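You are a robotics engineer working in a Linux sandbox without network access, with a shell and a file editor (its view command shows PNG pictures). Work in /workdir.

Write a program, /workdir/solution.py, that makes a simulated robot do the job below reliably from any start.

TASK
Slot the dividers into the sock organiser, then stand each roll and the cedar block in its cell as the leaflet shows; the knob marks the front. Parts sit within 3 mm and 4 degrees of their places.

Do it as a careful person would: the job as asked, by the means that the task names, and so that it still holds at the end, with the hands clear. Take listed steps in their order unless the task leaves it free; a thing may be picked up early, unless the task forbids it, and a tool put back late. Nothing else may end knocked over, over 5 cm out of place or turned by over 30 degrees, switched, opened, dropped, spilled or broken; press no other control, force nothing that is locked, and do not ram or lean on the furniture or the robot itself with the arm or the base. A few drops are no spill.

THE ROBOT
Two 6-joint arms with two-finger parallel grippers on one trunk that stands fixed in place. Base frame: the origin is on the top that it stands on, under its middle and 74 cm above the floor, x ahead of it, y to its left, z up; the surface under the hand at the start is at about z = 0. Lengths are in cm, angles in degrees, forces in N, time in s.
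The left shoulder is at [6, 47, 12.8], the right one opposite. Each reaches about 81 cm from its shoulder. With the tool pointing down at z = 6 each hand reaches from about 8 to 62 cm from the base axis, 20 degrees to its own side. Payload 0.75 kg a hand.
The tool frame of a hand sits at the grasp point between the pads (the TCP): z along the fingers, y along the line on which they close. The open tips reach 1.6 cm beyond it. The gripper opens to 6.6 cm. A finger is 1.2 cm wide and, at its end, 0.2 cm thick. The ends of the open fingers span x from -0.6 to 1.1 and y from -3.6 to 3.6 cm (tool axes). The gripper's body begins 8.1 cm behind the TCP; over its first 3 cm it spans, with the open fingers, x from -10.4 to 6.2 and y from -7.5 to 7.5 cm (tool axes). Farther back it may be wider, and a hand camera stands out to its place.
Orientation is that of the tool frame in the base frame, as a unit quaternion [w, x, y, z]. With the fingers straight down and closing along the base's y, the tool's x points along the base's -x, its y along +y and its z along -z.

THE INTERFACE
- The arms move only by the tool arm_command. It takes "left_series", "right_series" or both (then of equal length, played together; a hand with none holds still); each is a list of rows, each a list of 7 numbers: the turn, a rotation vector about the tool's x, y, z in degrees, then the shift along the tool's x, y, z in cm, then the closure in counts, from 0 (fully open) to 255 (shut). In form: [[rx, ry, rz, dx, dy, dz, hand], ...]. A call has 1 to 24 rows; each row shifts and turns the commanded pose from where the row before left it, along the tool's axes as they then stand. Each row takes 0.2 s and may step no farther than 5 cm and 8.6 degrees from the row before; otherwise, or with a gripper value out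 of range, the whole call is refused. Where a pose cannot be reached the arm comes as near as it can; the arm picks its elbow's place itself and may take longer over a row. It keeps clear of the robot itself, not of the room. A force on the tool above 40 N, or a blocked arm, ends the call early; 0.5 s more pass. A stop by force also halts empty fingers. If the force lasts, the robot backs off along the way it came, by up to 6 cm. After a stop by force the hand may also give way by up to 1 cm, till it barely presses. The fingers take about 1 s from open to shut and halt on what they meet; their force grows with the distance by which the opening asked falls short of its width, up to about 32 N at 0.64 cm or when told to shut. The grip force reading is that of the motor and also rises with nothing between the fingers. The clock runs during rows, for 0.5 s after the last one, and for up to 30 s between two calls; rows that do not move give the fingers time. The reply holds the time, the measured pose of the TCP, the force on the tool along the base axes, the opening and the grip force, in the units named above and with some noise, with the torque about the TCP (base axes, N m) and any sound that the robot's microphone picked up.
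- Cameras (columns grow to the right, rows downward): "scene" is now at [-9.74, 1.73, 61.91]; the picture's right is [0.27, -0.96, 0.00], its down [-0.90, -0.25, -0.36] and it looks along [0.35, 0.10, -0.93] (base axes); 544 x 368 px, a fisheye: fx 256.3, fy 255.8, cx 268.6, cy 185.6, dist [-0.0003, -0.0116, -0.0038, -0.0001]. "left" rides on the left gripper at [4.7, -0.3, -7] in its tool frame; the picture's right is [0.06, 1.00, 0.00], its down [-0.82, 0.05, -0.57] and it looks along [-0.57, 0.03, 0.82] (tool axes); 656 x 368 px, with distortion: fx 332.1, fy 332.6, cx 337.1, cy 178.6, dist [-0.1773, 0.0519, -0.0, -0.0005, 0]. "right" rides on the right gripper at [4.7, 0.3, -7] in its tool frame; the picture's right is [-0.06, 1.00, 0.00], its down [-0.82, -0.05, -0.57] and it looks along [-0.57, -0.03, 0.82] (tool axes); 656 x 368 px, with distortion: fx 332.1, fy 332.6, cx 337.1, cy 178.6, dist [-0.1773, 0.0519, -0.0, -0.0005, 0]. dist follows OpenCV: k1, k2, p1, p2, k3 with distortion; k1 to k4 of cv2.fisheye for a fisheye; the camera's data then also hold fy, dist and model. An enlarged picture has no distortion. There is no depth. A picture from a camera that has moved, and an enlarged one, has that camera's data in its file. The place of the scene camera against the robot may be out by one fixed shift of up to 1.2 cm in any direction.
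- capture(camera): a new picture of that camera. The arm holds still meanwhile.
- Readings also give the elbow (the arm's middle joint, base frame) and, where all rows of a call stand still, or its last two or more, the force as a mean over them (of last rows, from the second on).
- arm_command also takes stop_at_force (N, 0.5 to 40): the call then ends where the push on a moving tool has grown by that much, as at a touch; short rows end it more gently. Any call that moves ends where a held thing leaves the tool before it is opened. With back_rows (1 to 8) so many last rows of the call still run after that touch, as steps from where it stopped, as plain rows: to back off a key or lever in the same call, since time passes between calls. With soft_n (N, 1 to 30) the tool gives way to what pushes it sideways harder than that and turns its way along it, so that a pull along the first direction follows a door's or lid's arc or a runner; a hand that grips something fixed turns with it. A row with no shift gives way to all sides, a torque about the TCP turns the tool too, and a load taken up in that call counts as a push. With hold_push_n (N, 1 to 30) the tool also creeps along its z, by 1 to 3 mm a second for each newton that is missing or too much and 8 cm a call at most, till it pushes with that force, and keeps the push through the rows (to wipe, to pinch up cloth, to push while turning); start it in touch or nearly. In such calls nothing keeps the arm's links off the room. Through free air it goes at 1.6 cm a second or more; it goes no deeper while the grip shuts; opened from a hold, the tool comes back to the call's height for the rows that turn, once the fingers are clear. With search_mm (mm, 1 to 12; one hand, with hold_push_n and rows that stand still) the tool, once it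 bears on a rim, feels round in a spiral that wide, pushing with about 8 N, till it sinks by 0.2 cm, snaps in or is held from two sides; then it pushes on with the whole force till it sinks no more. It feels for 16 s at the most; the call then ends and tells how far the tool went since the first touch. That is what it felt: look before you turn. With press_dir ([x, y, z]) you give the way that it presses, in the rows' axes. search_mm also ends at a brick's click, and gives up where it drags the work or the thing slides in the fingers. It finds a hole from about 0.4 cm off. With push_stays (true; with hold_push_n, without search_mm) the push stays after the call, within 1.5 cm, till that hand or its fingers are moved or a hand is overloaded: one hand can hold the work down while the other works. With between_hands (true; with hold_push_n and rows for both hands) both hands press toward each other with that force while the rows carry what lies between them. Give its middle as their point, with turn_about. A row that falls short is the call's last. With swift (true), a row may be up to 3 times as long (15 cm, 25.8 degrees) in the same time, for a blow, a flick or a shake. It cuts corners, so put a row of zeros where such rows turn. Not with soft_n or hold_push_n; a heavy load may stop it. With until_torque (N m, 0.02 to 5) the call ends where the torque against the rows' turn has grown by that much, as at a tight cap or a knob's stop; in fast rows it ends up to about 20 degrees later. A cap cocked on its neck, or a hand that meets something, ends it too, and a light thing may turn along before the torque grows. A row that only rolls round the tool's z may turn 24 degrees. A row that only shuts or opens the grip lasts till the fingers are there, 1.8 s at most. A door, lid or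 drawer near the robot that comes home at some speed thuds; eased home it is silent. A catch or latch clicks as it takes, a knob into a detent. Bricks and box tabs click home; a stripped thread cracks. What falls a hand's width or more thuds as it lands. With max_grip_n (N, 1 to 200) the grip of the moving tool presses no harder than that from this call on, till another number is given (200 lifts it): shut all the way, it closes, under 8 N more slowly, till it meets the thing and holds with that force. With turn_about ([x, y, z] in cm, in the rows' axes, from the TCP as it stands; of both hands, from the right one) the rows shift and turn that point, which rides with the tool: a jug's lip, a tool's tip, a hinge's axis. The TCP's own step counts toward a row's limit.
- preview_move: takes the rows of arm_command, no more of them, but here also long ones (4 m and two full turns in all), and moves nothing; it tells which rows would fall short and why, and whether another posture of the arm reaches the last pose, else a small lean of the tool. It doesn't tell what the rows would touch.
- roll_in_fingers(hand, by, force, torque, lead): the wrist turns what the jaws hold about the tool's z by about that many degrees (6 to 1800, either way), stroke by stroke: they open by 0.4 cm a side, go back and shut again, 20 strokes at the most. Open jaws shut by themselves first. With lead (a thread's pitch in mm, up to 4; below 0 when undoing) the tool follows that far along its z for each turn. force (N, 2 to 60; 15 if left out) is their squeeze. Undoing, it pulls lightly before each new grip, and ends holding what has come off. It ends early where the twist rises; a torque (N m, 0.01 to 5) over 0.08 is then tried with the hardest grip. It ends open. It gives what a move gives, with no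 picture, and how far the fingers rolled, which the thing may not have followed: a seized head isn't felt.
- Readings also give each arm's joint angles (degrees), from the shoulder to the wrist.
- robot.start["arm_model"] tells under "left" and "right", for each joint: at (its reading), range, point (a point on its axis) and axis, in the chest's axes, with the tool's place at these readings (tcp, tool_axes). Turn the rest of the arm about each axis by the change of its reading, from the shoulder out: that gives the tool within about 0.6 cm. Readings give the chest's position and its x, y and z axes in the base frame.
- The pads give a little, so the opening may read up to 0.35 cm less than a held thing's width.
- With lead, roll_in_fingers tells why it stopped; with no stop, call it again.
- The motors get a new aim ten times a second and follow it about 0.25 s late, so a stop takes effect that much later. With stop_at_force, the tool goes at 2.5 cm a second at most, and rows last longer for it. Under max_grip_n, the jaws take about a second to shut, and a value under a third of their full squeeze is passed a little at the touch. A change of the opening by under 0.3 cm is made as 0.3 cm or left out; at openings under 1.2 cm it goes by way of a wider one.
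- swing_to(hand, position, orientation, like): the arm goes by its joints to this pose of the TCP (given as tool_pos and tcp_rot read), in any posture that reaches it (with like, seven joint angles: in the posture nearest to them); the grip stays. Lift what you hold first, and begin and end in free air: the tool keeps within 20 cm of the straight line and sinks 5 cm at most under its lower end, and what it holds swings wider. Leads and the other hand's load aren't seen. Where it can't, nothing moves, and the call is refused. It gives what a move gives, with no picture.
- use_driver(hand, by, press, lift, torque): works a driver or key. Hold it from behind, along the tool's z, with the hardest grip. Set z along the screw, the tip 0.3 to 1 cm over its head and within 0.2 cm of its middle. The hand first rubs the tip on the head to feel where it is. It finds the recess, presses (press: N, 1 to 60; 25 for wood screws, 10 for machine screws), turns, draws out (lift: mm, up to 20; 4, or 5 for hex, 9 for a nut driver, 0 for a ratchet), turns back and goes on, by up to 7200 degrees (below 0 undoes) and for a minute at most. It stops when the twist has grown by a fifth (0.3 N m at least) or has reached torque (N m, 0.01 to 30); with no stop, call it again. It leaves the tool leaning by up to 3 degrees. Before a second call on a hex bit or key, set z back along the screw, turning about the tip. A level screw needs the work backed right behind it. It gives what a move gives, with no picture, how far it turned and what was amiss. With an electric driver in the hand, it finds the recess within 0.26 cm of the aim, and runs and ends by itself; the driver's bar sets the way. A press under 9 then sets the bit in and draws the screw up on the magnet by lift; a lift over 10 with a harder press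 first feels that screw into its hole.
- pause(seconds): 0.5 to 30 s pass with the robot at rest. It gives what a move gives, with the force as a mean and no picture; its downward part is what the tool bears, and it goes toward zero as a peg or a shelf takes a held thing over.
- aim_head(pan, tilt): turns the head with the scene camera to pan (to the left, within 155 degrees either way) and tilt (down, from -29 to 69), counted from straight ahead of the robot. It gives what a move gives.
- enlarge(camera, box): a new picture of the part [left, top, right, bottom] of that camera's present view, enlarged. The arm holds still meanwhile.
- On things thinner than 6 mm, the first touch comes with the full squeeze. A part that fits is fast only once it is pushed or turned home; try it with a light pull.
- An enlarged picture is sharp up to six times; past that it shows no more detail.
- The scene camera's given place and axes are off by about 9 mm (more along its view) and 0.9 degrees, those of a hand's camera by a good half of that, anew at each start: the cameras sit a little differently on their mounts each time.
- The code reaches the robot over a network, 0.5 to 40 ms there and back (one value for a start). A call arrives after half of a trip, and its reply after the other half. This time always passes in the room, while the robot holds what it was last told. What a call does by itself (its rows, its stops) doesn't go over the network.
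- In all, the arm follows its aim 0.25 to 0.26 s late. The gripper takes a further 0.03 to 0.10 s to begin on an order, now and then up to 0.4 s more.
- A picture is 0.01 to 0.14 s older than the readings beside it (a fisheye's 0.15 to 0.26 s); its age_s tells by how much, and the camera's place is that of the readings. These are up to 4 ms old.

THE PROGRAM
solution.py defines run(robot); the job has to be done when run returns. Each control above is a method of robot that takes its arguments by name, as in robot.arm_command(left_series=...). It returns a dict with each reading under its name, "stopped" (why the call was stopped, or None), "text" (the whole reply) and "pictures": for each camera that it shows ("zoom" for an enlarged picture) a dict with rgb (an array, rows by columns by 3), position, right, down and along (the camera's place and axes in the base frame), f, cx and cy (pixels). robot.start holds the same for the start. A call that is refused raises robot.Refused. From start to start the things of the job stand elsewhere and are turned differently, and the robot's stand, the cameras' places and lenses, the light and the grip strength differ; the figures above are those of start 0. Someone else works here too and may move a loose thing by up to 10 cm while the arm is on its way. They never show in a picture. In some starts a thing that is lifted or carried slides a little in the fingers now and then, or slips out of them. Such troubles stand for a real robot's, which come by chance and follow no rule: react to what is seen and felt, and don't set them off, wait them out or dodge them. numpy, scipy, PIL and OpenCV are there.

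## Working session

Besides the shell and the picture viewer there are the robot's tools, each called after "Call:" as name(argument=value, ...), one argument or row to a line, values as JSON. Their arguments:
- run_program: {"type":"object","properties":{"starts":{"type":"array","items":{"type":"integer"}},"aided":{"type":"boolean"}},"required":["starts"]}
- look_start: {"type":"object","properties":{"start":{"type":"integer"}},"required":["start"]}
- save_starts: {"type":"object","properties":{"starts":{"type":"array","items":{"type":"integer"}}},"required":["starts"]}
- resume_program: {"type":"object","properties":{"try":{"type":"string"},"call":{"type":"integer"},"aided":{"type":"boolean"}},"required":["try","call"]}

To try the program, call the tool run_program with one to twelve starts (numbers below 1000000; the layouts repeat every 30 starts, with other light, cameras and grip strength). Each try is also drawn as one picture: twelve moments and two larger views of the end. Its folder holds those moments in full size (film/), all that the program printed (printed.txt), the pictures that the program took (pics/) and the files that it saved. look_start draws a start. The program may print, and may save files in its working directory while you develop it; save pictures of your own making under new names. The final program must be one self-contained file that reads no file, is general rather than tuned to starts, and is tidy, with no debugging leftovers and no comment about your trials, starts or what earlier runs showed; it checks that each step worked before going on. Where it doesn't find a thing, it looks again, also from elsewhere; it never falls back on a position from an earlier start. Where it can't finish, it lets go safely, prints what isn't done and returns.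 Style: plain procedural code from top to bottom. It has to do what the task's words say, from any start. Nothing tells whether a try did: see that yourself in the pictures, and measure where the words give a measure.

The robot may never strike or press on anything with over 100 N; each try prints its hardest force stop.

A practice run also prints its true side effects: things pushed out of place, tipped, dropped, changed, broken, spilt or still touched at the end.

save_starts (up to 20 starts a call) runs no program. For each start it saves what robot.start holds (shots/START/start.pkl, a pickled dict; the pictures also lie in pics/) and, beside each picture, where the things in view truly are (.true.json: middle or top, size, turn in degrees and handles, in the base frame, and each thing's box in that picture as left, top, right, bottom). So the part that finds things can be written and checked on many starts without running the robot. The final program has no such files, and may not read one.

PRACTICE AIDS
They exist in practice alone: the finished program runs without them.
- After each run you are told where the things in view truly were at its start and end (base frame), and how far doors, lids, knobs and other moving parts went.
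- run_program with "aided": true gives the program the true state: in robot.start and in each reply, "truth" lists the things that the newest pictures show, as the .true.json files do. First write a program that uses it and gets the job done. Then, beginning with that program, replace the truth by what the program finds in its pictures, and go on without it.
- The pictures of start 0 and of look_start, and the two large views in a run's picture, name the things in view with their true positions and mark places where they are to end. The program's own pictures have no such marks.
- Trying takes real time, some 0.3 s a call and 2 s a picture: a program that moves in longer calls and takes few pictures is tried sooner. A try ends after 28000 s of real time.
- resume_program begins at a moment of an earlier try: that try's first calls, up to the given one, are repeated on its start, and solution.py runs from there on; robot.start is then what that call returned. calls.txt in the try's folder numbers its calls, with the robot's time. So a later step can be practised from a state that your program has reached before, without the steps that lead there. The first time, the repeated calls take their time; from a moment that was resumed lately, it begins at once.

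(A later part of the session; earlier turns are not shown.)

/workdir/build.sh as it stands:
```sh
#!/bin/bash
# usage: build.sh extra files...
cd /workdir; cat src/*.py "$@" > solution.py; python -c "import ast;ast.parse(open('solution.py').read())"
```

Call:
run_program(
  starts=[124,125,126,127,128,129,130,131,132,133,134,135],
)

```text
start 124: the program ran to its end; ended at 1074 s after 858 calls; force stops 0; side effects: none; picture: runs/043_start124/film.png
truly, at the start (base frame, cm): sock organiser middle [36.5, 2.0, 4.4], turned -90.0 degrees; long divider middle [43.9, 34.9, 2.9], turned -88.0 degrees; long divider middle [39.9, 34.7, 2.9], turned -88.0 degrees; short divider middle [35.9, 34.5, 2.9], turned -88.0 degrees; short divider middle [31.9, 34.4, 2.9], turned -88.0 degrees; short divider middle [27.9, 34.2, 2.9], turned -88.0 degrees; sock roll middle [35.5, -37.2, 4.0], turned -90.0 degrees; sock roll middle [43.7, -20.8, 4.0], turned -90.0 degrees; sock roll middle [27.3, -29.0, 4.0], turned -90.0 degrees; sock roll middle [43.7, -37.2, 4.0], turned -90.0 degrees; sock roll middle [43.7, -29.0, 4.0], turned -90.0 degrees; sock roll middle [27.3, -37.2, 4.0], turned -90.0 degrees; rolled tie middle [35.5, -20.8, 4.2], turned -90.0 degrees; rolled tie middle [27.3, -20.8, 4.2], turned -90.0 degrees; cedar block middle [35.5, -29.0, 3.9], turned -90.0 degrees; sock tray middle [35.5, -29.0, 0.6], turned -90.0 degrees
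truly, at the end (base frame, cm): sock organiser middle [36.5, 2.0, 4.4], turned -90.0 degrees; long divider middle [41.0, 2.1, 3.3], turned -90.0 degrees; long divider middle [34.3, 2.1, 3.3], turned -90.0 degrees; short divider middle [37.7, 9.1, 3.3], turned 0.0 degrees; short divider middle [37.7, 2.1, 3.3], turned 0.0 degrees; short divider middle [37.7, -4.9, 3.3], turned -180.0 degrees; sock roll middle [44.3, 12.4, 4.4], turned -34.0 degrees; sock roll middle [44.3, 5.5, 4.4], turned -60.0 degrees; sock roll middle [37.8, 12.4, 4.4], turned -32.0 degrees; sock roll middle [37.7, 5.5, 4.4], turned -60.0 degrees; sock roll middle [30.9, 12.4, 4.4], turned 29.0 degrees; sock roll middle [31.0, 5.4, 4.4], turned 29.0 degrees; rolled tie middle [44.4, -8.5, 4.6], turned -123.0 degrees; rolled tie middle [37.7, -8.5, 4.6], turned -91.0 degrees; cedar block middle [30.9, -1.5, 4.3], turned -91.0 degrees; divider tray middle [35.9, 34.5, 1.0], turned -88.0 degrees
truly, parts that move: socket bar switch turns from -6 (shut) to 6 (open) degrees: -6 at the start, -6 to -6 on the way, -6 at the end
Done: all dividers and rolls are in their places.

start 125: the program ran to its end; ended at 1101 s after 858 calls; force stops 0; side effects: none; picture: runs/043_start125/film.png
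truly, at the start (base frame, cm): sock organiser middle [36.5, 2.0, 4.4], turned -90.0 degrees; long divider middle [43.0, 35.0, 2.9], turned -90.0 degrees; long divider middle [39.0, 35.0, 2.9], turned -90.0 degrees; short divider middle [35.0, 35.0, 2.9], turned -90.0 degrees; short divider middle [31.0, 35.0, 2.9], turned -90.0 degrees; short divider middle [27.0, 35.0, 2.9], turned -90.0 degrees; sock roll middle [35.5, -37.2, 4.0], turned -90.0 degrees; sock roll middle [43.7, -20.8, 4.0], turned -90.0 degrees; sock roll middle [27.3, -29.0, 4.0], turned -90.0 degrees; sock roll middle [43.7, -37.2, 4.0], turned -90.0 degrees; sock roll middle [43.7, -29.0, 4.0], turned -90.0 degrees; sock roll middle [27.3, -37.2, 4.0], turned -90.0 degrees; rolled tie middle [35.5, -20.8, 4.2], turned -90.0 degrees; rolled tie middle [27.3, -20.8, 4.2], turned -90.0 degrees; cedar block middle [35.5, -29.0, 3.9], turned -90.0 degrees; sock tray middle [35.5, -29.0, 0.6], turned -90.0 degrees
truly, at the end (base frame, cm): sock organiser middle [36.5, 2.0, 4.4], turned -90.0 degrees; long divider middle [41.0, 2.0, 3.3], turned -90.0 degrees; long divider middle [34.3, 2.0, 3.3], turned -90.0 degrees; short divider middle [37.7, 9.0, 3.3], turned 0.0 degrees; short divider middle [37.7, 2.1, 3.3], turned 0.0 degrees; short divider middle [37.7, -4.9, 3.3], turned 180.0 degrees; sock roll middle [44.3, 12.5, 4.4], turned -22.0 degrees; sock roll middle [44.3, 5.6, 4.4], turned -76.0 degrees; sock roll middle [37.6, 12.6, 4.4], turned -30.0 degrees; sock roll middle [37.5, 5.5, 4.4], turned -45.0 degrees; sock roll middle [31.0, 12.5, 4.4], turned 14.0 degrees; sock roll middle [31.0, 5.5, 4.4], turned -16.0 degrees; rolled tie middle [44.4, -8.4, 4.6], turned -120.0 degrees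; rolled tie middle [37.6, -8.4, 4.6], turned -90.0 degrees; cedar block middle [30.9, -1.5, 4.3], turned -89.0 degrees; divider tray middle [34.6, 35.0, 1.0], turned -90.0 degrees
truly, parts that move: socket bar switch turns from -6 (shut) to 6 (open) degrees: -6 at the start, -6 to -6 on the way, -6 at the end
Done: all dividers and rolls are in their places.

start 126: the program ran to its end; ended at 1089 s after 877 calls; force stops 0; side effects: none; picture: runs/043_start126/film.png
truly, at the start (base frame, cm): sock organiser middle [31.5, 2.0, 4.4], turned -90.0 degrees; long divider middle [38.0, 35.0, 2.9], turned -90.0 degrees; long divider middle [34.0, 35.0, 2.9], turned -90.0 degrees; short divider middle [30.0, 35.0, 2.9], turned -90.0 degrees; short divider middle [26.0, 35.0, 2.9], turned -90.0 degrees; short divider middle [22.0, 35.0, 2.9], turned -90.0 degrees; sock roll middle [30.5, -37.2, 4.0], turned -90.0 degrees; sock roll middle [38.7, -20.8, 4.0], turned -90.0 degrees; sock roll middle [22.3, -29.0, 4.0], turned -90.0 degrees; sock roll middle [38.7, -37.2, 4.0], turned -90.0 degrees; sock roll middle [38.7, -29.0, 4.0], turned -90.0 degrees; sock roll middle [22.3, -37.2, 4.0], turned -90.0 degrees; rolled tie middle [30.5, -20.8, 4.2], turned -90.0 degrees; rolled tie middle [22.3, -20.8, 4.2], turned -90.0 degrees; cedar block middle [30.5, -29.0, 3.9], turned -90.0 degrees; organiser leaflet middle [55.8, -12.5, 13.3], turned -89.0 degrees
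truly, at the end (base frame, cm): sock organiser middle [31.5, 2.0, 4.4], turned -90.0 degrees; long divider middle [29.3, 2.1, 3.3], turned -90.0 degrees; long divider middle [36.0, 2.1, 3.3], turned -90.0 degrees; short divider middle [32.6, 9.1, 3.3], turned 0.0 degrees; short divider middle [32.7, -4.9, 3.3], turned 180.0 degrees; short divider middle [32.7, 2.1, 3.3], turned 180.0 degrees; sock roll middle [39.4, 5.6, 4.4], turned -103.0 degrees; sock roll middle [39.4, 12.5, 4.4], turned -75.0 degrees; sock roll middle [32.6, 5.4, 4.4], turned -165.0 degrees; sock roll middle [32.5, 12.6, 4.4], turned 14.0 degrees; sock roll middle [26.0, 12.4, 4.4], turned 15.0 degrees; sock roll middle [26.0, 5.5, 4.4], turned 75.0 degrees; rolled tie middle [39.4, -8.5, 4.6], turned -120.0 degrees; rolled tie middle [32.8, -8.5, 4.6], turned -90.0 degrees; cedar block middle [26.0, -1.6, 4.3], turned -75.0 degrees; divider tray middle [29.4, 34.9, 1.0], turned -90.0 degrees
truly, parts that move: socket bar switch turns from -6 (shut) to 6 (open) degrees: -6 at the start, -6 to -6 on the way, -6 at the end
Done: all dividers and rolls are in their places.

start 127: the program ran to its end; ended at 1046 s after 804 calls; force stops 0; side effects: none; picture: runs/043_start127/film.png
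truly, at the start (base frame, cm): sock organiser middle [36.5, 2.0, 4.4], turned -90.0 degrees; long divider middle [43.0, 35.0, 2.9], turned -90.0 degrees; long divider middle [39.0, 35.0, 2.9], turned -90.0 degrees; short divider middle [35.0, 35.0, 2.9], turned -90.0 degrees; short divider middle [31.0, 35.0, 2.9], turned -90.0 degrees; short divider middle [27.0, 35.0, 2.9], turned -90.0 degrees; sock roll middle [35.5, -37.2, 4.0], turned -90.0 degrees; sock roll middle [43.7, -20.8, 4.0], turned -90.0 degrees; sock roll middle [27.3, -29.0, 4.0], turned -90.0 degrees; sock roll middle [43.7, -37.2, 4.0], turned -90.0 degrees; sock roll middle [43.7, -29.0, 4.0], turned -90.0 degrees; sock roll middle [27.3, -37.2, 4.0], turned -90.0 degrees; rolled tie middle [35.5, -20.8, 4.2], turned -90.0 degrees; rolled tie middle [27.3, -20.8, 4.2], turned -90.0 degrees; cedar block middle [35.5, -29.0, 3.9], turned -90.0 degrees; sock tray middle [35.5, -29.0, 0.6], turned -90.0 degrees
truly, at the end (base frame, cm): sock organiser middle [36.5, 2.0, 4.4], turned -90.0 degrees; long divider middle [41.0, 2.0, 3.3], turned -90.0 degrees; long divider middle [34.3, 2.0, 3.3], turned -90.0 degrees; short divider middle [37.7, 9.0, 3.3], turned 0.0 degrees; short divider middle [37.7, 2.0, 3.3], turned 0.0 degrees; short divider middle [37.7, -5.0, 3.3], turned 180.0 degrees; sock roll middle [44.4, 5.4, 4.4], turned -84.0 degrees; sock roll middle [44.3, 12.5, 4.4], turned -74.0 degrees; sock roll middle [37.6, 5.6, 4.4], turned -149.0 degrees; sock roll middle [37.7, 12.6, 4.4], turned -8.0 degrees; sock roll middle [31.0, 12.5, 4.4], turned 23.0 degrees; sock roll middle [31.1, 5.5, 4.4], turned 26.0 degrees; rolled tie middle [44.5, -8.6, 4.6], turned -124.0 degrees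; rolled tie middle [37.6, -8.4, 4.6], turned -89.0 degrees; cedar block middle [31.0, -1.4, 4.3], turned -90.0 degrees; divider tray middle [34.8, 35.0, 1.0], turned -90.0 degrees
truly, parts that move: socket bar switch turns from -6 (shut) to 6 (open) degrees: -6 at the start, -6 to -6 on the way, -6 at the end
Done: all dividers and rolls are in their places.

start 128: the program ran to its end; ended at 1023 s after 788 calls; force stops 0; side effects: none; picture: runs/043_start128/film.png
truly, at the start (base frame, cm): sock organiser middle [36.5, 2.0, 4.4], turned -90.0 degrees; long divider middle [43.8, 34.3, 2.9], turned -88.0 degrees; long divider middle [39.8, 34.1, 2.9], turned -88.0 degrees; short divider middle [35.8, 34.0, 2.9], turned -88.0 degrees; short divider middle [31.8, 33.9, 2.9], turned -88.0 degrees; short divider middle [27.8, 33.8, 2.9], turned -88.0 degrees; sock roll middle [35.5, -37.2, 4.0], turned -90.0 degrees; sock roll middle [43.7, -20.8, 4.0], turned -90.0 degrees; sock roll middle [27.3, -29.0, 4.0], turned -90.0 degrees; sock roll middle [43.7, -37.2, 4.0], turned -90.0 degrees; sock roll middle [43.7, -29.0, 4.0], turned -90.0 degrees; sock roll middle [27.3, -37.2, 4.0], turned -90.0 degrees; rolled tie middle [35.5, -20.8, 4.2], turned -90.0 degrees; rolled tie middle [27.3, -20.8, 4.2], turned -90.0 degrees; cedar block middle [35.5, -29.0, 3.9], turned -90.0 degrees; sock tray middle [35.5, -29.0, 0.6], turned -90.0 degrees
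truly, at the end (base frame, cm): sock organiser middle [36.5, 1.9, 4.4], turned -90.0 degrees; long divider middle [34.4, 1.8, 3.3], turned -90.0 degrees; long divider middle [41.1, 1.8, 3.3], turned -90.0 degrees; short divider middle [37.8, 8.8, 3.3], turned 0.0 degrees; short divider middle [37.7, 1.8, 3.3], turned 0.0 degrees; short divider middle [37.7, -5.2, 3.3], turned 180.0 degrees; sock roll middle [44.4, 5.4, 4.4], turned -89.0 degrees; sock roll middle [44.3, 12.4, 4.4], turned -74.0 degrees; sock roll middle [37.6, 5.5, 4.4], turned -134.0 degrees; sock roll middle [37.7, 12.4, 4.4], turned 16.0 degrees; sock roll middle [31.0, 12.5, 4.4], turned 30.0 degrees; sock roll middle [31.1, 5.5, 4.4], turned 1.0 degrees; rolled tie middle [44.3, -8.5, 4.6], turned -59.0 degrees; rolled tie middle [37.6, -8.5, 4.6], turned -89.0 degrees; cedar block middle [31.0, -1.5, 4.3], turned -89.0 degrees; divider tray middle [35.4, 34.0, 1.0], turned -88.0 degrees
truly, parts that move: socket bar switch turns from -6 (shut) to 6 (open) degrees: -6 at the start, -6 to -6 on the way, -6 at the end
Done: all dividers and rolls are in their places.

start 129: the program ran to its end; ended at 1183 s after 946 calls; force stops 0; side effects: none; picture: runs/043_start129/film.png
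truly, at the start (base frame, cm): sock organiser middle [36.7, 2.6, 4.4], turned -90.0 degrees; long divider middle [43.7, 34.7, 2.9], turned -89.0 degrees; long divider middle [39.7, 34.6, 2.9], turned -89.0 degrees; short divider middle [35.7, 34.5, 2.9], turned -89.0 degrees; short divider middle [31.7, 34.4, 2.9], turned -89.0 degrees; short divider middle [27.7, 34.3, 2.9], turned -89.0 degrees; sock roll middle [35.5, -37.2, 4.0], turned -90.0 degrees; sock roll middle [43.7, -20.8, 4.0], turned -90.0 degrees; sock roll middle [27.3, -29.0, 4.0], turned -90.0 degrees; sock roll middle [43.7, -37.2, 4.0], turned -90.0 degrees; sock roll middle [43.7, -29.0, 4.0], turned -90.0 degrees; sock roll middle [27.3, -37.2, 4.0], turned -90.0 degrees; rolled tie middle [35.5, -20.8, 4.2], turned -90.0 degrees; rolled tie middle [27.3, -20.8, 4.2], turned -90.0 degrees; cedar block middle [35.5, -29.0, 3.9], turned -90.0 degrees; sock tray middle [35.5, -29.0, 0.6], turned -90.0 degrees
truly, at the end (base frame, cm): sock organiser middle [36.8, 2.6, 4.4], turned -90.0 degrees; long divider middle [41.3, 2.6, 3.3], turned -90.0 degrees; long divider middle [34.6, 2.6, 3.3], turned -90.0 degrees; short divider middle [37.9, 9.6, 3.3], turned 0.0 degrees; short divider middle [38.0, 2.6, 3.3], turned 0.0 degrees; short divider middle [38.0, -4.4, 3.3], turned 180.0 degrees; sock roll middle [44.6, 6.1, 4.4], turned -85.0 degrees; sock roll middle [44.7, 13.1, 4.4], turned -29.0 degrees; sock roll middle [37.8, 13.1, 4.4], turned -29.0 degrees; sock roll middle [37.8, 6.1, 4.4], turned -57.0 degrees; sock roll middle [31.1, 13.1, 4.4], turned -5.0 degrees; sock roll middle [31.3, 6.1, 4.4], turned -14.0 degrees; rolled tie middle [44.7, -7.8, 4.6], turned -114.0 degrees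; rolled tie middle [37.9, -7.9, 4.6], turned -89.0 degrees; cedar block middle [31.3, -0.9, 4.3], turned -89.0 degrees; divider tray middle [35.5, 34.4, 1.0], turned -89.0 degrees
truly, parts that move: socket bar switch turns from -6 (shut) to 6 (open) degrees: -6 at the start, -6 to -6 on the way, -6 at the end
Done: all dividers and rolls are in their places.

start 130: the program ran to its end; ended at 961 s after 760 calls; force stops 0; side effects: none; picture: runs/043_start130/film.png
truly, at the start (base frame, cm): sock organiser middle [31.5, 2.0, 4.4], turned -90.0 degrees; long divider middle [38.0, 35.0, 2.9], turned -90.0 degrees; long divider middle [34.0, 35.0, 2.9], turned -90.0 degrees; short divider middle [30.0, 35.0, 2.9], turned -90.0 degrees; short divider middle [26.0, 35.0, 2.9], turned -90.0 degrees; short divider middle [22.0, 35.0, 2.9], turned -90.0 degrees; sock roll middle [30.5, -37.2, 4.0], turned -90.0 degrees; sock roll middle [38.7, -20.8, 4.0], turned -90.0 degrees; sock roll middle [22.3, -29.0, 4.0], turned -90.0 degrees; sock roll middle [38.7, -37.2, 4.0], turned -90.0 degrees; sock roll middle [38.7, -29.0, 4.0], turned -90.0 degrees; sock roll middle [22.3, -37.2, 4.0], turned -90.0 degrees; rolled tie middle [30.5, -20.8, 4.2], turned -90.0 degrees; rolled tie middle [22.3, -20.8, 4.2], turned -90.0 degrees; cedar block middle [30.5, -29.0, 3.9], turned -90.0 degrees; sock tray middle [30.5, -29.0, 0.6], turned -90.0 degrees
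truly, at the end (base frame, cm): sock organiser middle [31.5, 2.0, 4.4], turned -90.0 degrees; long divider middle [29.3, 2.1, 3.3], turned -90.0 degrees; long divider middle [36.0, 2.0, 3.3], turned -90.0 degrees; short divider middle [32.7, 9.0, 3.3], turned 0.0 degrees; short divider middle [32.7, 2.0, 3.3], turned 0.0 degrees; short divider middle [32.7, -5.0, 3.3], turned 180.0 degrees; sock roll middle [39.4, 12.4, 4.4], turned -18.0 degrees; sock roll middle [39.4, 5.5, 4.4], turned -83.0 degrees; sock roll middle [32.6, 5.5, 4.4], turned 32.0 degrees; sock roll middle [32.5, 12.5, 4.4], turned 14.0 degrees; sock roll middle [25.9, 12.6, 4.4], turned 14.0 degrees; sock roll middle [26.0, 5.6, 4.4], turned 45.0 degrees; rolled tie middle [39.3, -8.5, 4.6], turned -121.0 degrees; rolled tie middle [32.7, -8.5, 4.6], turned -90.0 degrees; cedar block middle [25.9, -1.6, 4.3], turned -69.0 degrees; divider tray middle [29.6, 35.0, 1.0], turned -90.0 degrees
truly, parts that move: socket bar switch turns from -6 (shut) to 6 (open) degrees: -6 at the start, -6 to -6 on the way, -6 at the end
Done: all dividers and rolls are in their places.

start 131: the program ran to its end; ended at 925 s after 726 calls; force stops 0; side effects: none; picture: runs/043_start131/film.png
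truly, at the start (base frame, cm): sock organiser middle [36.5, -3.0, 4.4], turned -90.0 degrees; long divider middle [43.2, 29.5, 2.9], turned -87.0 degrees; long divider middle [39.2, 29.3, 2.9], turned -87.0 degrees; short divider middle [35.2, 29.1, 2.9], turned -87.0 degrees; short divider middle [31.2, 28.9, 2.9], turned -87.0 degrees; short divider middle [27.2, 28.8, 2.9], turned -87.0 degrees; sock roll middle [35.5, -42.2, 4.0], turned -90.0 degrees; sock roll middle [43.7, -25.8, 4.0], turned -90.0 degrees; sock roll middle [27.3, -34.0, 4.0], turned -90.0 degrees; sock roll middle [43.7, -42.2, 4.0], turned -90.0 degrees; sock roll middle [43.7, -34.0, 4.0], turned -90.0 degrees; sock roll middle [27.3, -42.2, 4.0], turned -90.0 degrees; rolled tie middle [35.5, -25.8, 4.2], turned -90.0 degrees; rolled tie middle [27.3, -25.8, 4.2], turned -90.0 degrees; cedar block middle [35.5, -34.0, 3.9], turned -90.0 degrees; sock tray middle [35.5, -34.0, 0.6], turned -90.0 degrees
truly, at the end (base frame, cm): sock organiser middle [36.5, -3.0, 4.4], turned -90.0 degrees; long divider middle [41.0, -3.0, 3.3], turned -90.0 degrees; long divider middle [34.3, -3.0, 3.3], turned -90.0 degrees; short divider middle [37.6, 4.0, 3.3], turned 0.0 degrees; short divider middle [37.7, -3.0, 3.3], turned -180.0 degrees; short divider middle [37.7, -10.0, 3.3], turned 0.0 degrees; sock roll middle [44.4, 7.5, 4.4], turned -30.0 degrees; sock roll middle [44.3, 0.6, 4.4], turned -76.0 degrees; sock roll middle [37.5, 7.5, 4.4], turned -140.0 degrees; sock roll middle [37.6, 0.4, 4.4], turned -45.0 degrees; sock roll middle [31.0, 7.5, 4.4], turned 3.0 degrees; sock roll middle [31.0, 0.5, 4.4], turned -105.0 degrees; rolled tie middle [44.3, -13.5, 4.6], turned -105.0 degrees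; rolled tie middle [37.7, -13.6, 4.6], turned -90.0 degrees; cedar block middle [30.9, -6.5, 4.3], turned -88.0 degrees; sock tray middle [35.5, -34.0, 0.6], turned -90.0 degrees
truly, parts that move: socket bar switch turns from -6 (shut) to 6 (open) degrees: -6 at the start, -6 to -6 on the way, -6 at the end
Done: all dividers and rolls are in their places.

start 132: the program ran to its end; ended at 1048 s after 821 calls; force stops 0; side effects: none; picture: runs/043_start132/film.png
truly, at the start (base frame, cm): sock organiser middle [36.5, 2.0, 4.4], turned -90.0 degrees; long divider middle [44.7, 34.2, 2.9], turned -88.0 degrees; long divider middle [40.7, 34.1, 2.9], turned -88.0 degrees; short divider middle [36.7, 34.0, 2.9], turned -88.0 degrees; short divider middle [32.7, 33.9, 2.9], turned -88.0 degrees; short divider middle [28.7, 33.8, 2.9], turned -88.0 degrees; sock roll middle [35.5, -37.2, 4.0], turned -90.0 degrees; sock roll middle [43.7, -20.8, 4.0], turned -90.0 degrees; sock roll middle [27.3, -29.0, 4.0], turned -90.0 degrees; sock roll middle [43.7, -37.2, 4.0], turned -90.0 degrees; sock roll middle [43.7, -29.0, 4.0], turned -90.0 degrees; sock roll middle [27.3, -37.2, 4.0], turned -90.0 degrees; rolled tie middle [35.5, -20.8, 4.2], turned -90.0 degrees; rolled tie middle [27.3, -20.8, 4.2], turned -90.0 degrees; cedar block middle [35.5, -29.0, 3.9], turned -90.0 degrees; sock tray middle [35.5, -29.0, 0.6], turned -90.0 degrees
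truly, at the end (base frame, cm): sock organiser middle [36.5, 2.0, 4.4], turned -90.0 degrees; long divider middle [34.3, 2.1, 3.3], turned -90.0 degrees; long divider middle [41.0, 2.1, 3.3], turned -90.0 degrees; short divider middle [37.6, 9.1, 3.3], turned 0.0 degrees; short divider middle [37.7, 2.1, 3.3], turned 0.0 degrees; short divider middle [37.7, -4.9, 3.3], turned -180.0 degrees; sock roll middle [44.4, 12.5, 4.4], turned -29.0 degrees; sock roll middle [44.3, 5.5, 4.4], turned -89.0 degrees; sock roll middle [37.6, 5.6, 4.4], turned -134.0 degrees; sock roll middle [37.7, 12.6, 4.4], turned 16.0 degrees; sock roll middle [31.0, 12.4, 4.4], turned 0.0 degrees; sock roll middle [31.0, 5.5, 4.4], turned 1.0 degrees; rolled tie middle [44.3, -8.5, 4.6], turned -105.0 degrees; rolled tie middle [37.6, -8.5, 4.6], turned -89.0 degrees; cedar block middle [31.0, -1.5, 4.3], turned -89.0 degrees; divider tray middle [36.5, 34.0, 1.0], turned -88.0 degrees
truly, parts that move: socket bar switch turns from -6 (shut) to 6 (open) degrees: -6 at the start, -6 to -6 on the way, -6 at the end
Done: all dividers and rolls are in their places.

start 133: the program ran to its end; ended at 1034 s after 812 calls; force stops 0; side effects: none; picture: runs/043_start133/film.png
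truly, at the start (base frame, cm): sock organiser middle [36.5, 2.0, 4.4], turned -90.0 degrees; long divider middle [43.0, 35.0, 2.9], turned -90.0 degrees; long divider middle [39.0, 35.0, 2.9], turned -90.0 degrees; short divider middle [35.0, 35.0, 2.9], turned -90.0 degrees; short divider middle [31.0, 35.0, 2.9], turned -90.0 degrees; short divider middle [27.0, 35.0, 2.9], turned -90.0 degrees; sock roll middle [35.5, -37.2, 4.0], turned -90.0 degrees; sock roll middle [43.7, -20.8, 4.0], turned -90.0 degrees; sock roll middle [27.3, -29.0, 4.0], turned -90.0 degrees; sock roll middle [43.7, -37.2, 4.0], turned -90.0 degrees; sock roll middle [43.7, -29.0, 4.0], turned -90.0 degrees; sock roll middle [27.3, -37.2, 4.0], turned -90.0 degrees; rolled tie middle [35.5, -20.8, 4.2], turned -90.0 degrees; rolled tie middle [27.3, -20.8, 4.2], turned -90.0 degrees; cedar block middle [35.5, -29.0, 3.9], turned -90.0 degrees; sock tray middle [35.5, -29.0, 0.6], turned -90.0 degrees
truly, at the end (base frame, cm): sock organiser middle [36.5, 2.0, 4.4], turned -90.0 degrees; long divider middle [41.0, 2.0, 3.3], turned -90.0 degrees; long divider middle [34.3, 2.0, 3.3], turned -90.0 degrees; short divider middle [37.6, 9.0, 3.3], turned 0.0 degrees; short divider middle [37.7, 2.0, 3.3], turned 0.0 degrees; short divider middle [37.7, -5.0, 3.3], turned 180.0 degrees; sock roll middle [44.3, 12.5, 4.4], turned -29.0 degrees; sock roll middle [44.3, 5.6, 4.4], turned -90.0 degrees; sock roll middle [37.5, 12.6, 4.4], turned -44.0 degrees; sock roll middle [37.6, 5.4, 4.4], turned -44.0 degrees; sock roll middle [30.9, 12.5, 4.4], turned 1.0 degrees; sock roll middle [31.0, 5.5, 4.4], turned -15.0 degrees; rolled tie middle [44.4, -8.4, 4.6], turned -119.0 degrees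; rolled tie middle [37.6, -8.6, 4.6], turned -89.0 degrees; cedar block middle [30.9, -1.5, 4.3], turned -74.0 degrees; divider tray middle [34.8, 35.0, 1.0], turned -90.0 degrees
truly, parts that move: socket bar switch turns from -6 (shut) to 6 (open) degrees: -6 at the start, -6 to -6 on the way, -6 at the end
Done: all dividers and rolls are in their places.

start 134: the program ran to its end; ended at 812 s after 635 calls; force stops 1, the hardest at 41 N; side effects: none; picture: runs/043_start134/film.png
truly, at the start (base frame, cm): sock organiser middle [31.5, -3.0, 4.4], turned -90.0 degrees; long divider middle [38.0, 30.0, 2.9], turned -90.0 degrees; long divider middle [34.0, 30.0, 2.9], turned -90.0 degrees; short divider middle [30.0, 30.0, 2.9], turned -90.0 degrees; short divider middle [26.0, 30.0, 2.9], turned -90.0 degrees; short divider middle [22.0, 30.0, 2.9], turned -90.0 degrees; sock roll middle [30.5, -42.2, 4.0], turned -90.0 degrees; sock roll middle [38.7, -25.8, 4.0], turned -90.0 degrees; sock roll middle [22.3, -34.0, 4.0], turned -90.0 degrees; sock roll middle [38.7, -42.2, 4.0], turned -90.0 degrees; sock roll middle [38.7, -34.0, 4.0], turned -90.0 degrees; sock roll middle [22.3, -42.2, 4.0], turned -90.0 degrees; rolled tie middle [30.5, -25.8, 4.2], turned -90.0 degrees; rolled tie middle [22.3, -25.8, 4.2], turned -90.0 degrees; cedar block middle [30.5, -34.0, 3.9], turned -90.0 degrees; sock tray middle [30.5, -34.0, 0.6], turned -90.0 degrees
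truly, at the end (base frame, cm): sock organiser middle [31.5, -3.0, 4.4], turned -90.0 degrees; long divider middle [29.3, -3.1, 3.3], turned -90.0 degrees; long divider middle [36.0, -3.1, 3.3], turned -90.0 degrees; short divider middle [32.7, 3.9, 3.3], turned 0.0 degrees; short divider middle [32.7, -3.1, 3.3], turned 180.0 degrees; short divider middle [32.7, -10.1, 3.3], turned 180.0 degrees; sock roll middle [39.4, 0.6, 4.4], turned -61.0 degrees; sock roll middle [39.3, 7.6, 4.4], turned -60.0 degrees; sock roll middle [32.7, 7.5, 4.4], turned 44.0 degrees; sock roll middle [32.6, 0.5, 4.4], turned -47.0 degrees; sock roll middle [26.0, 7.5, 4.4], turned -91.0 degrees; sock roll middle [25.9, 0.5, 4.4], turned -105.0 degrees; rolled tie middle [39.4, -13.5, 4.6], turned -122.0 degrees; rolled tie middle [32.6, -13.4, 4.6], turned -91.0 degrees; cedar block middle [25.9, -6.6, 4.3], turned -91.0 degrees; sock tray middle [30.5, -34.0, 0.6], turned -90.0 degrees
truly, parts that move: socket bar switch turns from -6 (shut) to 6 (open) degrees: -6 at the start, -6 to -6 on the way, -6 at the end
Done: all dividers and rolls are in their places.

start 135: the program ran to its end; ended at 1041 s after 824 calls; force stops 0; side effects: none; picture: runs/043_start135/film.png
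truly, at the start (base frame, cm): sock organiser middle [36.5, 2.0, 4.4], turned -90.0 degrees; long divider middle [43.0, 35.0, 2.9], turned -90.0 degrees; long divider middle [39.0, 35.0, 2.9], turned -90.0 degrees; short divider middle [35.0, 35.0, 2.9], turned -90.0 degrees; short divider middle [31.0, 35.0, 2.9], turned -90.0 degrees; short divider middle [27.0, 35.0, 2.9], turned -90.0 degrees; sock roll middle [35.5, -37.2, 4.0], turned -90.0 degrees; sock roll middle [43.7, -20.8, 4.0], turned -90.0 degrees; sock roll middle [27.3, -29.0, 4.0], turned -90.0 degrees; sock roll middle [43.7, -37.2, 4.0], turned -90.0 degrees; sock roll middle [43.7, -29.0, 4.0], turned -90.0 degrees; sock roll middle [27.3, -37.2, 4.0], turned -90.0 degrees; rolled tie middle [35.5, -20.8, 4.2], turned -90.0 degrees; rolled tie middle [27.3, -20.8, 4.2], turned -90.0 degrees; cedar block middle [35.5, -29.0, 3.9], turned -90.0 degrees; sock tray middle [35.5, -29.0, 0.6], turned -90.0 degrees
truly, at the end (base frame, cm): sock organiser middle [36.5, 2.0, 4.4], turned -90.0 degrees; long divider middle [41.0, 2.1, 3.3], turned -90.0 degrees; long divider middle [34.3, 2.1, 3.3], turned -90.0 degrees; short divider middle [37.7, 9.1, 3.3], turned 0.0 degrees; short divider middle [37.7, 2.1, 3.3], turned 0.0 degrees; short divider middle [37.7, -4.9, 3.3], turned 180.0 degrees; sock roll middle [44.4, 5.5, 4.4], turned -89.0 degrees; sock roll middle [44.4, 12.4, 4.4], turned -75.0 degrees; sock roll middle [37.6, 12.6, 4.4], turned -44.0 degrees; sock roll middle [37.7, 5.4, 4.4], turned -59.0 degrees; sock roll middle [30.9, 12.6, 4.4], turned 16.0 degrees; sock roll middle [31.1, 5.5, 4.4], turned -15.0 degrees; rolled tie middle [44.5, -8.5, 4.6], turned -120.0 degrees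; rolled tie middle [37.7, -8.6, 4.6], turned -89.0 degrees; cedar block middle [31.0, -1.6, 4.3], turned -80.0 degrees; divider tray middle [34.8, 35.0, 1.0], turned -90.0 degrees
truly, parts that move: socket bar switch turns from -6 (shut) to 6 (open) degrees: -6 at the start, -6 to -6 on the way, -6 at the end
Done: all dividers and rolls are in their places.
```

View /workdir/runs/043_start134/film.png

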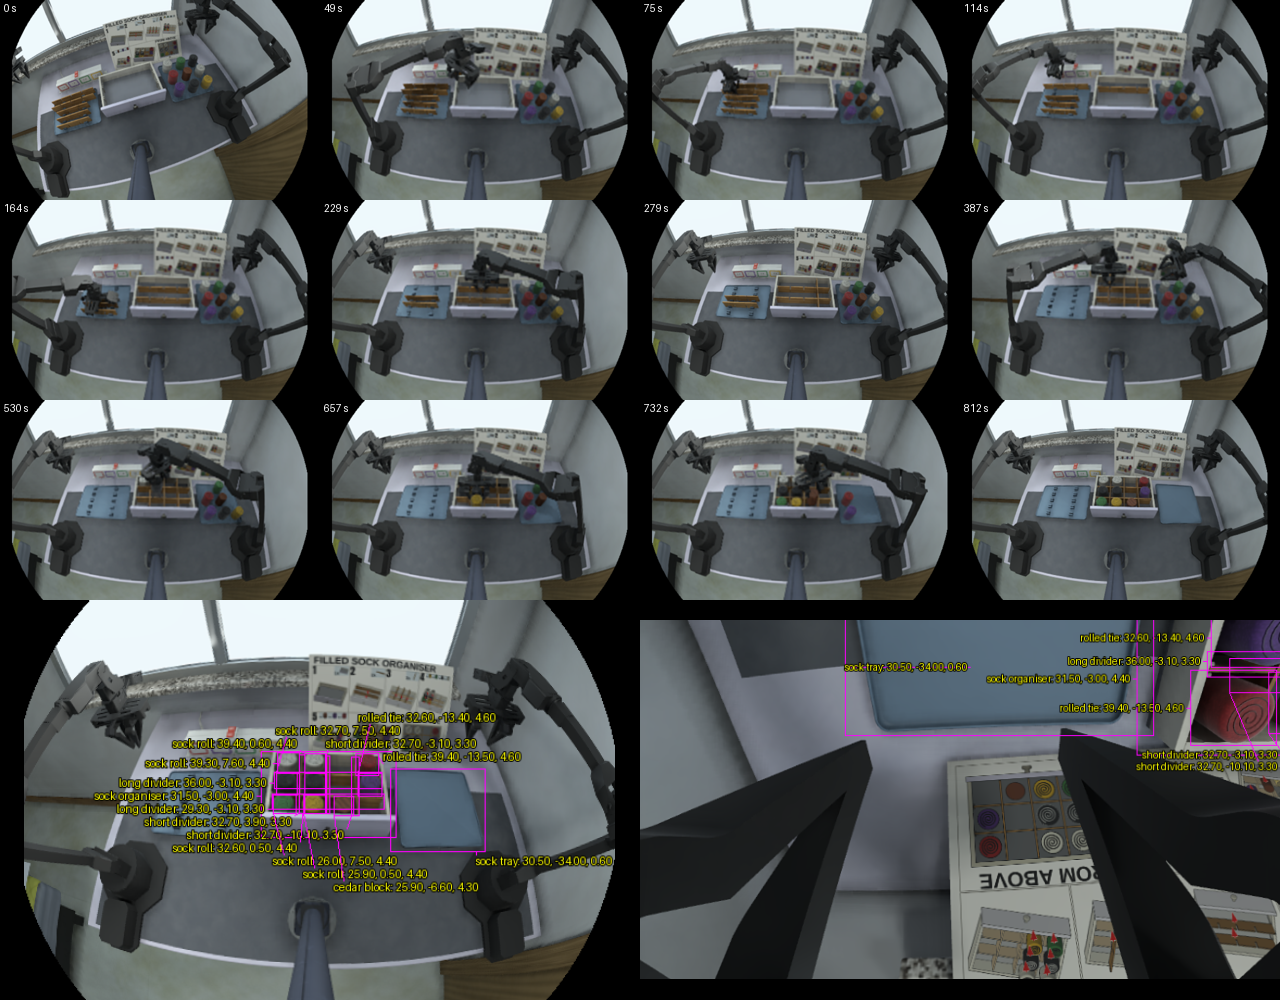

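```bash
cd /workdir && grep -v " s [a-z_]*$" runs/043_start134/calls.txt | head; cat runs/043_start134/printed.txt; ./build.sh dev/logwrap.py dev/hooks.py
```

```text
Done: all dividers and rolls are in their places.
```

Call:
run_program(
  starts=[134],
  aided=true,
)

```text
start 134: the program ran to its end; ended at 795 s after 625 calls; force stops 0; side effects: none; picture: runs/044_start134/film.png
truly, at the start (base frame, cm): sock organiser middle [31.5, -3.0, 4.4], turned -90.0 degrees; long divider middle [38.0, 30.0, 2.9], turned -90.0 degrees; long divider middle [34.0, 30.0, 2.9], turned -90.0 degrees; short divider middle [30.0, 30.0, 2.9], turned -90.0 degrees; short divider middle [26.0, 30.0, 2.9], turned -90.0 degrees; short divider middle [22.0, 30.0, 2.9], turned -90.0 degrees; sock roll middle [30.5, -42.2, 4.0], turned -90.0 degrees; sock roll middle [38.7, -25.8, 4.0], turned -90.0 degrees; sock roll middle [22.3, -34.0, 4.0], turned -90.0 degrees; sock roll middle [38.7, -42.2, 4.0], turned -90.0 degrees; sock roll middle [38.7, -34.0, 4.0], turned -90.0 degrees; sock roll middle [22.3, -42.2, 4.0], turned -90.0 degrees; rolled tie middle [30.5, -25.8, 4.2], turned -90.0 degrees; rolled tie middle [22.3, -25.8, 4.2], turned -90.0 degrees; cedar block middle [30.5, -34.0, 3.9], turned -90.0 degrees; sock tray middle [30.5, -34.0, 0.6], turned -90.0 degrees
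truly, at the end (base frame, cm): sock organiser middle [31.5, -3.0, 4.4], turned -90.0 degrees; long divider middle [29.3, -3.0, 3.3], turned -90.0 degrees; long divider middle [36.0, -3.0, 3.3], turned -90.0 degrees; short divider middle [32.7, 4.0, 3.3], turned 0.0 degrees; short divider middle [32.7, -3.0, 3.3], turned -180.0 degrees; short divider middle [32.7, -10.0, 3.3], turned -180.0 degrees; sock roll middle [39.3, 0.6, 4.4], turned -61.0 degrees; sock roll middle [39.4, 7.5, 4.4], turned -62.0 degrees; sock roll middle [32.6, 7.6, 4.4], turned 44.0 degrees; sock roll middle [32.6, 0.5, 4.4], turned -46.0 degrees; sock roll middle [26.0, 7.6, 4.4], turned -92.0 degrees; sock roll middle [26.0, 0.6, 4.4], turned -77.0 degrees; rolled tie middle [39.4, -13.6, 4.6], turned -122.0 degrees; rolled tie middle [32.6, -13.5, 4.6], turned -91.0 degrees; cedar block middle [25.9, -6.5, 4.3], turned -91.0 degrees; sock tray middle [30.5, -34.0, 0.6], turned -90.0 degrees
truly, parts that move: socket bar switch turns from -6 (shut) to 6 (open) degrees: -6 at the start, -6 to -6 on the way, -6 at the end
```

```bash
cd /workdir && cp old/solution_043.py solution.py; python3 dev/sum2.py 044 10
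```

```text
## 044_start134 ['Done: all dividers and rolls are in their places.', 'cpu 89 wall 473'] [0.12 0.12 0.11 0.11] transfers 15
```

```bash
cd /workdir && cmp solution.py old/solution_043.py && wc solution.py && ls runs/043_start134 runs/044_start134 && head -20 runs/043_start134/calls.txt && cat runs/043_start134/printed.txt && grep -n -i -E "stop|force" runs/043_start134/calls.txt | head -40
```

```text
 1499  9667 76144 solution.py
runs/043_start134:
calls.txt
film
film.png
pics
printed.txt
solution.py

runs/044_start134:
calls.txt
film
film.png
fit0006_0.jpg
fit0016_0.jpg
fit0016_1.jpg
fit0023_0.jpg
fit0023_1.jpg
fit0030_0.jpg
fit0030_1.jpg
fit0041_0.jpg
fit0041_1.jpg
fit0053_0.jpg
fit0053_1.jpg
fit0058_0.jpg
fit0058_1.jpg
fit0068_0.jpg
fit0068_1.jpg
fit0073_0.jpg
fit0073_1.jpg
fit0083_0.jpg
fit0083_1.jpg
fit0093_0.jpg
fit0093_1.jpg
fit0097_0.jpg
fit0097_1.jpg
fit0105_0.jpg
fit0105_1.jpg
fit0110_0.jpg
fit0110_1.jpg
fit0120_0.jpg
fit0120_1.jpg
fit0125_0.jpg
fit0125_1.jpg
fit0139_0.jpg
fit0139_1.jpg
fit0149_0.jpg
fit0149_1.jpg
fit0157_0.jpg
fit0157_1.jpg
fit0162_0.jpg
fit0162_1.jpg
fit0169_0.jpg
fit0169_1.jpg
fit0188_0.jpg
fit0188_1.jpg
fit0196_0.jpg
fit0196_1.jpg
fit0201_0.jpg
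fit0201_1.jpg
fit0207_0.jpg
fit0207_1.jpg
fit0212_0.jpg
fit0220_0.jpg
fit0220_1.jpg
fit0233_0.jpg
fit0233_1.jpg
fit0246_0.jpg
fit0246_1.jpg
fit0251_0.jpg
fit0251_1.jpg
fit0257_0.jpg
fit0257_1.jpg
fit0263_0.jpg
fit0263_1.jpg
fit0269_0.jpg
fit0269_1.jpg
fit0276_0.jpg
fit0276_1.jpg
fit0289_0.jpg
fit0289_1.jpg
fit0302_0.jpg
fit0302_1.jpg
fit0307_0.jpg
fit0307_1.jpg
fit0314_0.jpg
fit0314_1.jpg
fit0319_0.jpg
fit0319_1.jpg
fit0324_0.jpg
fit0324_1.jpg
fit0330_0.jpg
fit0338_0.jpg
fit0338_1.jpg
fit0349_0.jpg
fit0349_1.jpg
fit0356_0.jpg
fit0356_1.jpg
fit0367_0.jpg
fit0367_1.jpg
fit0372_0.jpg
fit0372_1.jpg
fit0382_0.jpg
fit0382_1.jpg
fit0391_0.jpg
fit0391_1.jpg
fit0399_0.jpg
fit0399_1.jpg
fit0404_0.jpg
fit0404_1.jpg
fit0415_0.jpg
fit0415_1.jpg
fit0425_0.jpg
fit0425_1.jpg
fit0432_0.jpg
fit0432_1.jpg
fit0437_0.jpg
fit0437_1.jpg
fit0448_0.jpg
fit0448_1.jpg
fit0458_0.jpg
fit0458_1.jpg
fit0466_0.jpg
fit0466_1.jpg
fit0472_0.jpg
fit0472_1.jpg
fit0482_0.jpg
fit0482_1.jpg
fit0492_0.jpg
fit0492_1.jpg
fit0499_0.jpg
fit0499_1.jpg
fit0504_0.jpg
fit0504_1.jpg
fit0514_0.jpg
fit0514_1.jpg
fit0523_0.jpg
fit0523_1.jpg
fit0531_0.jpg
fit0531_1.jpg
fit0536_0.jpg
fit0536_1.jpg
fit0546_0.jpg
fit0546_1.jpg
fit0554_0.jpg
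fit0554_1.jpg
fit0561_0.jpg
fit0561_1.jpg
fit0565_0.jpg
fit0565_1.jpg
fit0575_0.jpg
fit0575_1.jpg
fit0583_0.jpg
fit0583_1.jpg
fit0590_0.jpg
fit0590_1.jpg
fit0594_0.jpg
fit0594_1.jpg
fit0603_0.jpg
fit0603_1.jpg
fit0612_0.jpg
fit0612_1.jpg
fit0619_0.jpg
fit0619_1.jpg
fit0622_0.jpg
log.pkl
look0028.pkl
look0039.pkl
look0051.pkl
look0056.pkl
look0066.pkl
look0071.pkl
look0081.pkl
look0091.pkl
look0095.pkl
look0103.pkl
look0108.pkl
look0118.pkl
look0123.pkl
look0137.pkl
look0147.pkl
look0155.pkl
look0160.pkl
look0167.pkl
look0186.pkl
look0194.pkl
look0199.pkl
look0205.pkl
look0218.pkl
look0231.pkl
look0244.pkl
look0249.pkl
look0255.pkl
look0261.pkl
look0267.pkl
look0274.pkl
look0287.pkl
look0300.pkl
look0305.pkl
look0312.pkl
look0317.pkl
look0322.pkl
look0336.pkl
look0347.pkl
look0354.pkl
look0365.pkl
look0370.pkl
look0380.pkl
look0389.pkl
look0397.pkl
look0402.pkl
look0413.pkl
look0423.pkl
look0430.pkl
look0435.pkl
look0446.pkl
look0456.pkl
look0464.pkl
look0470.pkl
look0480.pkl
look0490.pkl
look0497.pkl
look0502.pkl
look0512.pkl
look0521.pkl
look0529.pkl
look0534.pkl
look0544.pkl
look0552.pkl
look0559.pkl
look0563.pkl
look0573.pkl
look0581.pkl
look0588.pkl
look0592.pkl
look0601.pkl
look0610.pkl
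look0617.pkl
out.txt
pics
printed.txt
solution.py
1 1.3 s aim_head
2 4.3 s arm_command
3 6.3 s arm_command
4 6.3 s capture
5 7.2 s enlarge
6 7.6 s enlarge
7 7.6 s enlarge
8 7.6 s enlarge
9 7.7 s enlarge
10 30.2 s arm_command
11 31.2 s pause
12 31.3 s capture
13 35.6 s arm_command
14 36.7 s pause
15 36.7 s capture
16 43.3 s arm_command
17 48.7 s arm_command
18 49.7 s pause
19 49.7 s capture
20 54.1 s arm_command
Done: all dividers and rolls are in their places.
```

```bash
cd /workdir && ls src dev && wc -l src/*.py
```

```text
dev:
an1.py
an10.py
an11.py
an12.py
an2.py
an3.py
an4.py
an5.py
an6.py
an7.py
an8.py
an9.py
base.py
bias.py
bias2.py
bias3.py
bias4.py
chir.py
col.py
col1.py
collect.py
drop.py
drop1.py
drop2.py
ed.py
err1.py
exp1.py
exp2.py
exp3.py
exp4.py
exp5.py
exp6.py
exp7.py
feas.py
feas2.py
fing0.py
fing1.py
fing2.py
g1.py
g2.py
grid.py
head0.py
hooks.py
judge.py
kin.py
lay.py
lay1.py
leaf.pkl
leaf1.py
leaf2.py
leaftest.py
leafzoom.py
lib.py
logwrap.py
mast.py
mont.py
mount.py
mount2.py
org1.pkl
org1.py
plan1.py
plan2.py
plot.py
prof1.py
prof2.py
replay.py
srch1.py
st1.py
st2.py
st3.py
st4.py
st5.py
st6.py
sum2.py
sum3.py
sum4.py
summ.py
sync.py
t1.py
t10.py
t11.py
t12.py
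t13.py
t14.py
t15.py
t16.py
t17.py
t18.py
t19.py
t2.py
t20.py
t21.py
t22.py
t23.py
t24.py
t3.py
t4.py
t5.py
t6.py
t7.py
t8.py
t9.py
top1.py
top2.py
vis0.py

src:
00_head.py
10_geometry.py
20_arm.py
30_shapes.py
40_fit.py
50_look.py
55_leaflet.py
60_plan.py
70_act.py
90_run.py
   76 src/00_head.py
   69 src/10_geometry.py
  196 src/20_arm.py
  170 src/30_shapes.py
  155 src/40_fit.py
  324 src/50_look.py
   42 src/55_leaflet.py
  114 src/60_plan.py
  233 src/70_act.py
  120 src/90_run.py
 1499 total
```

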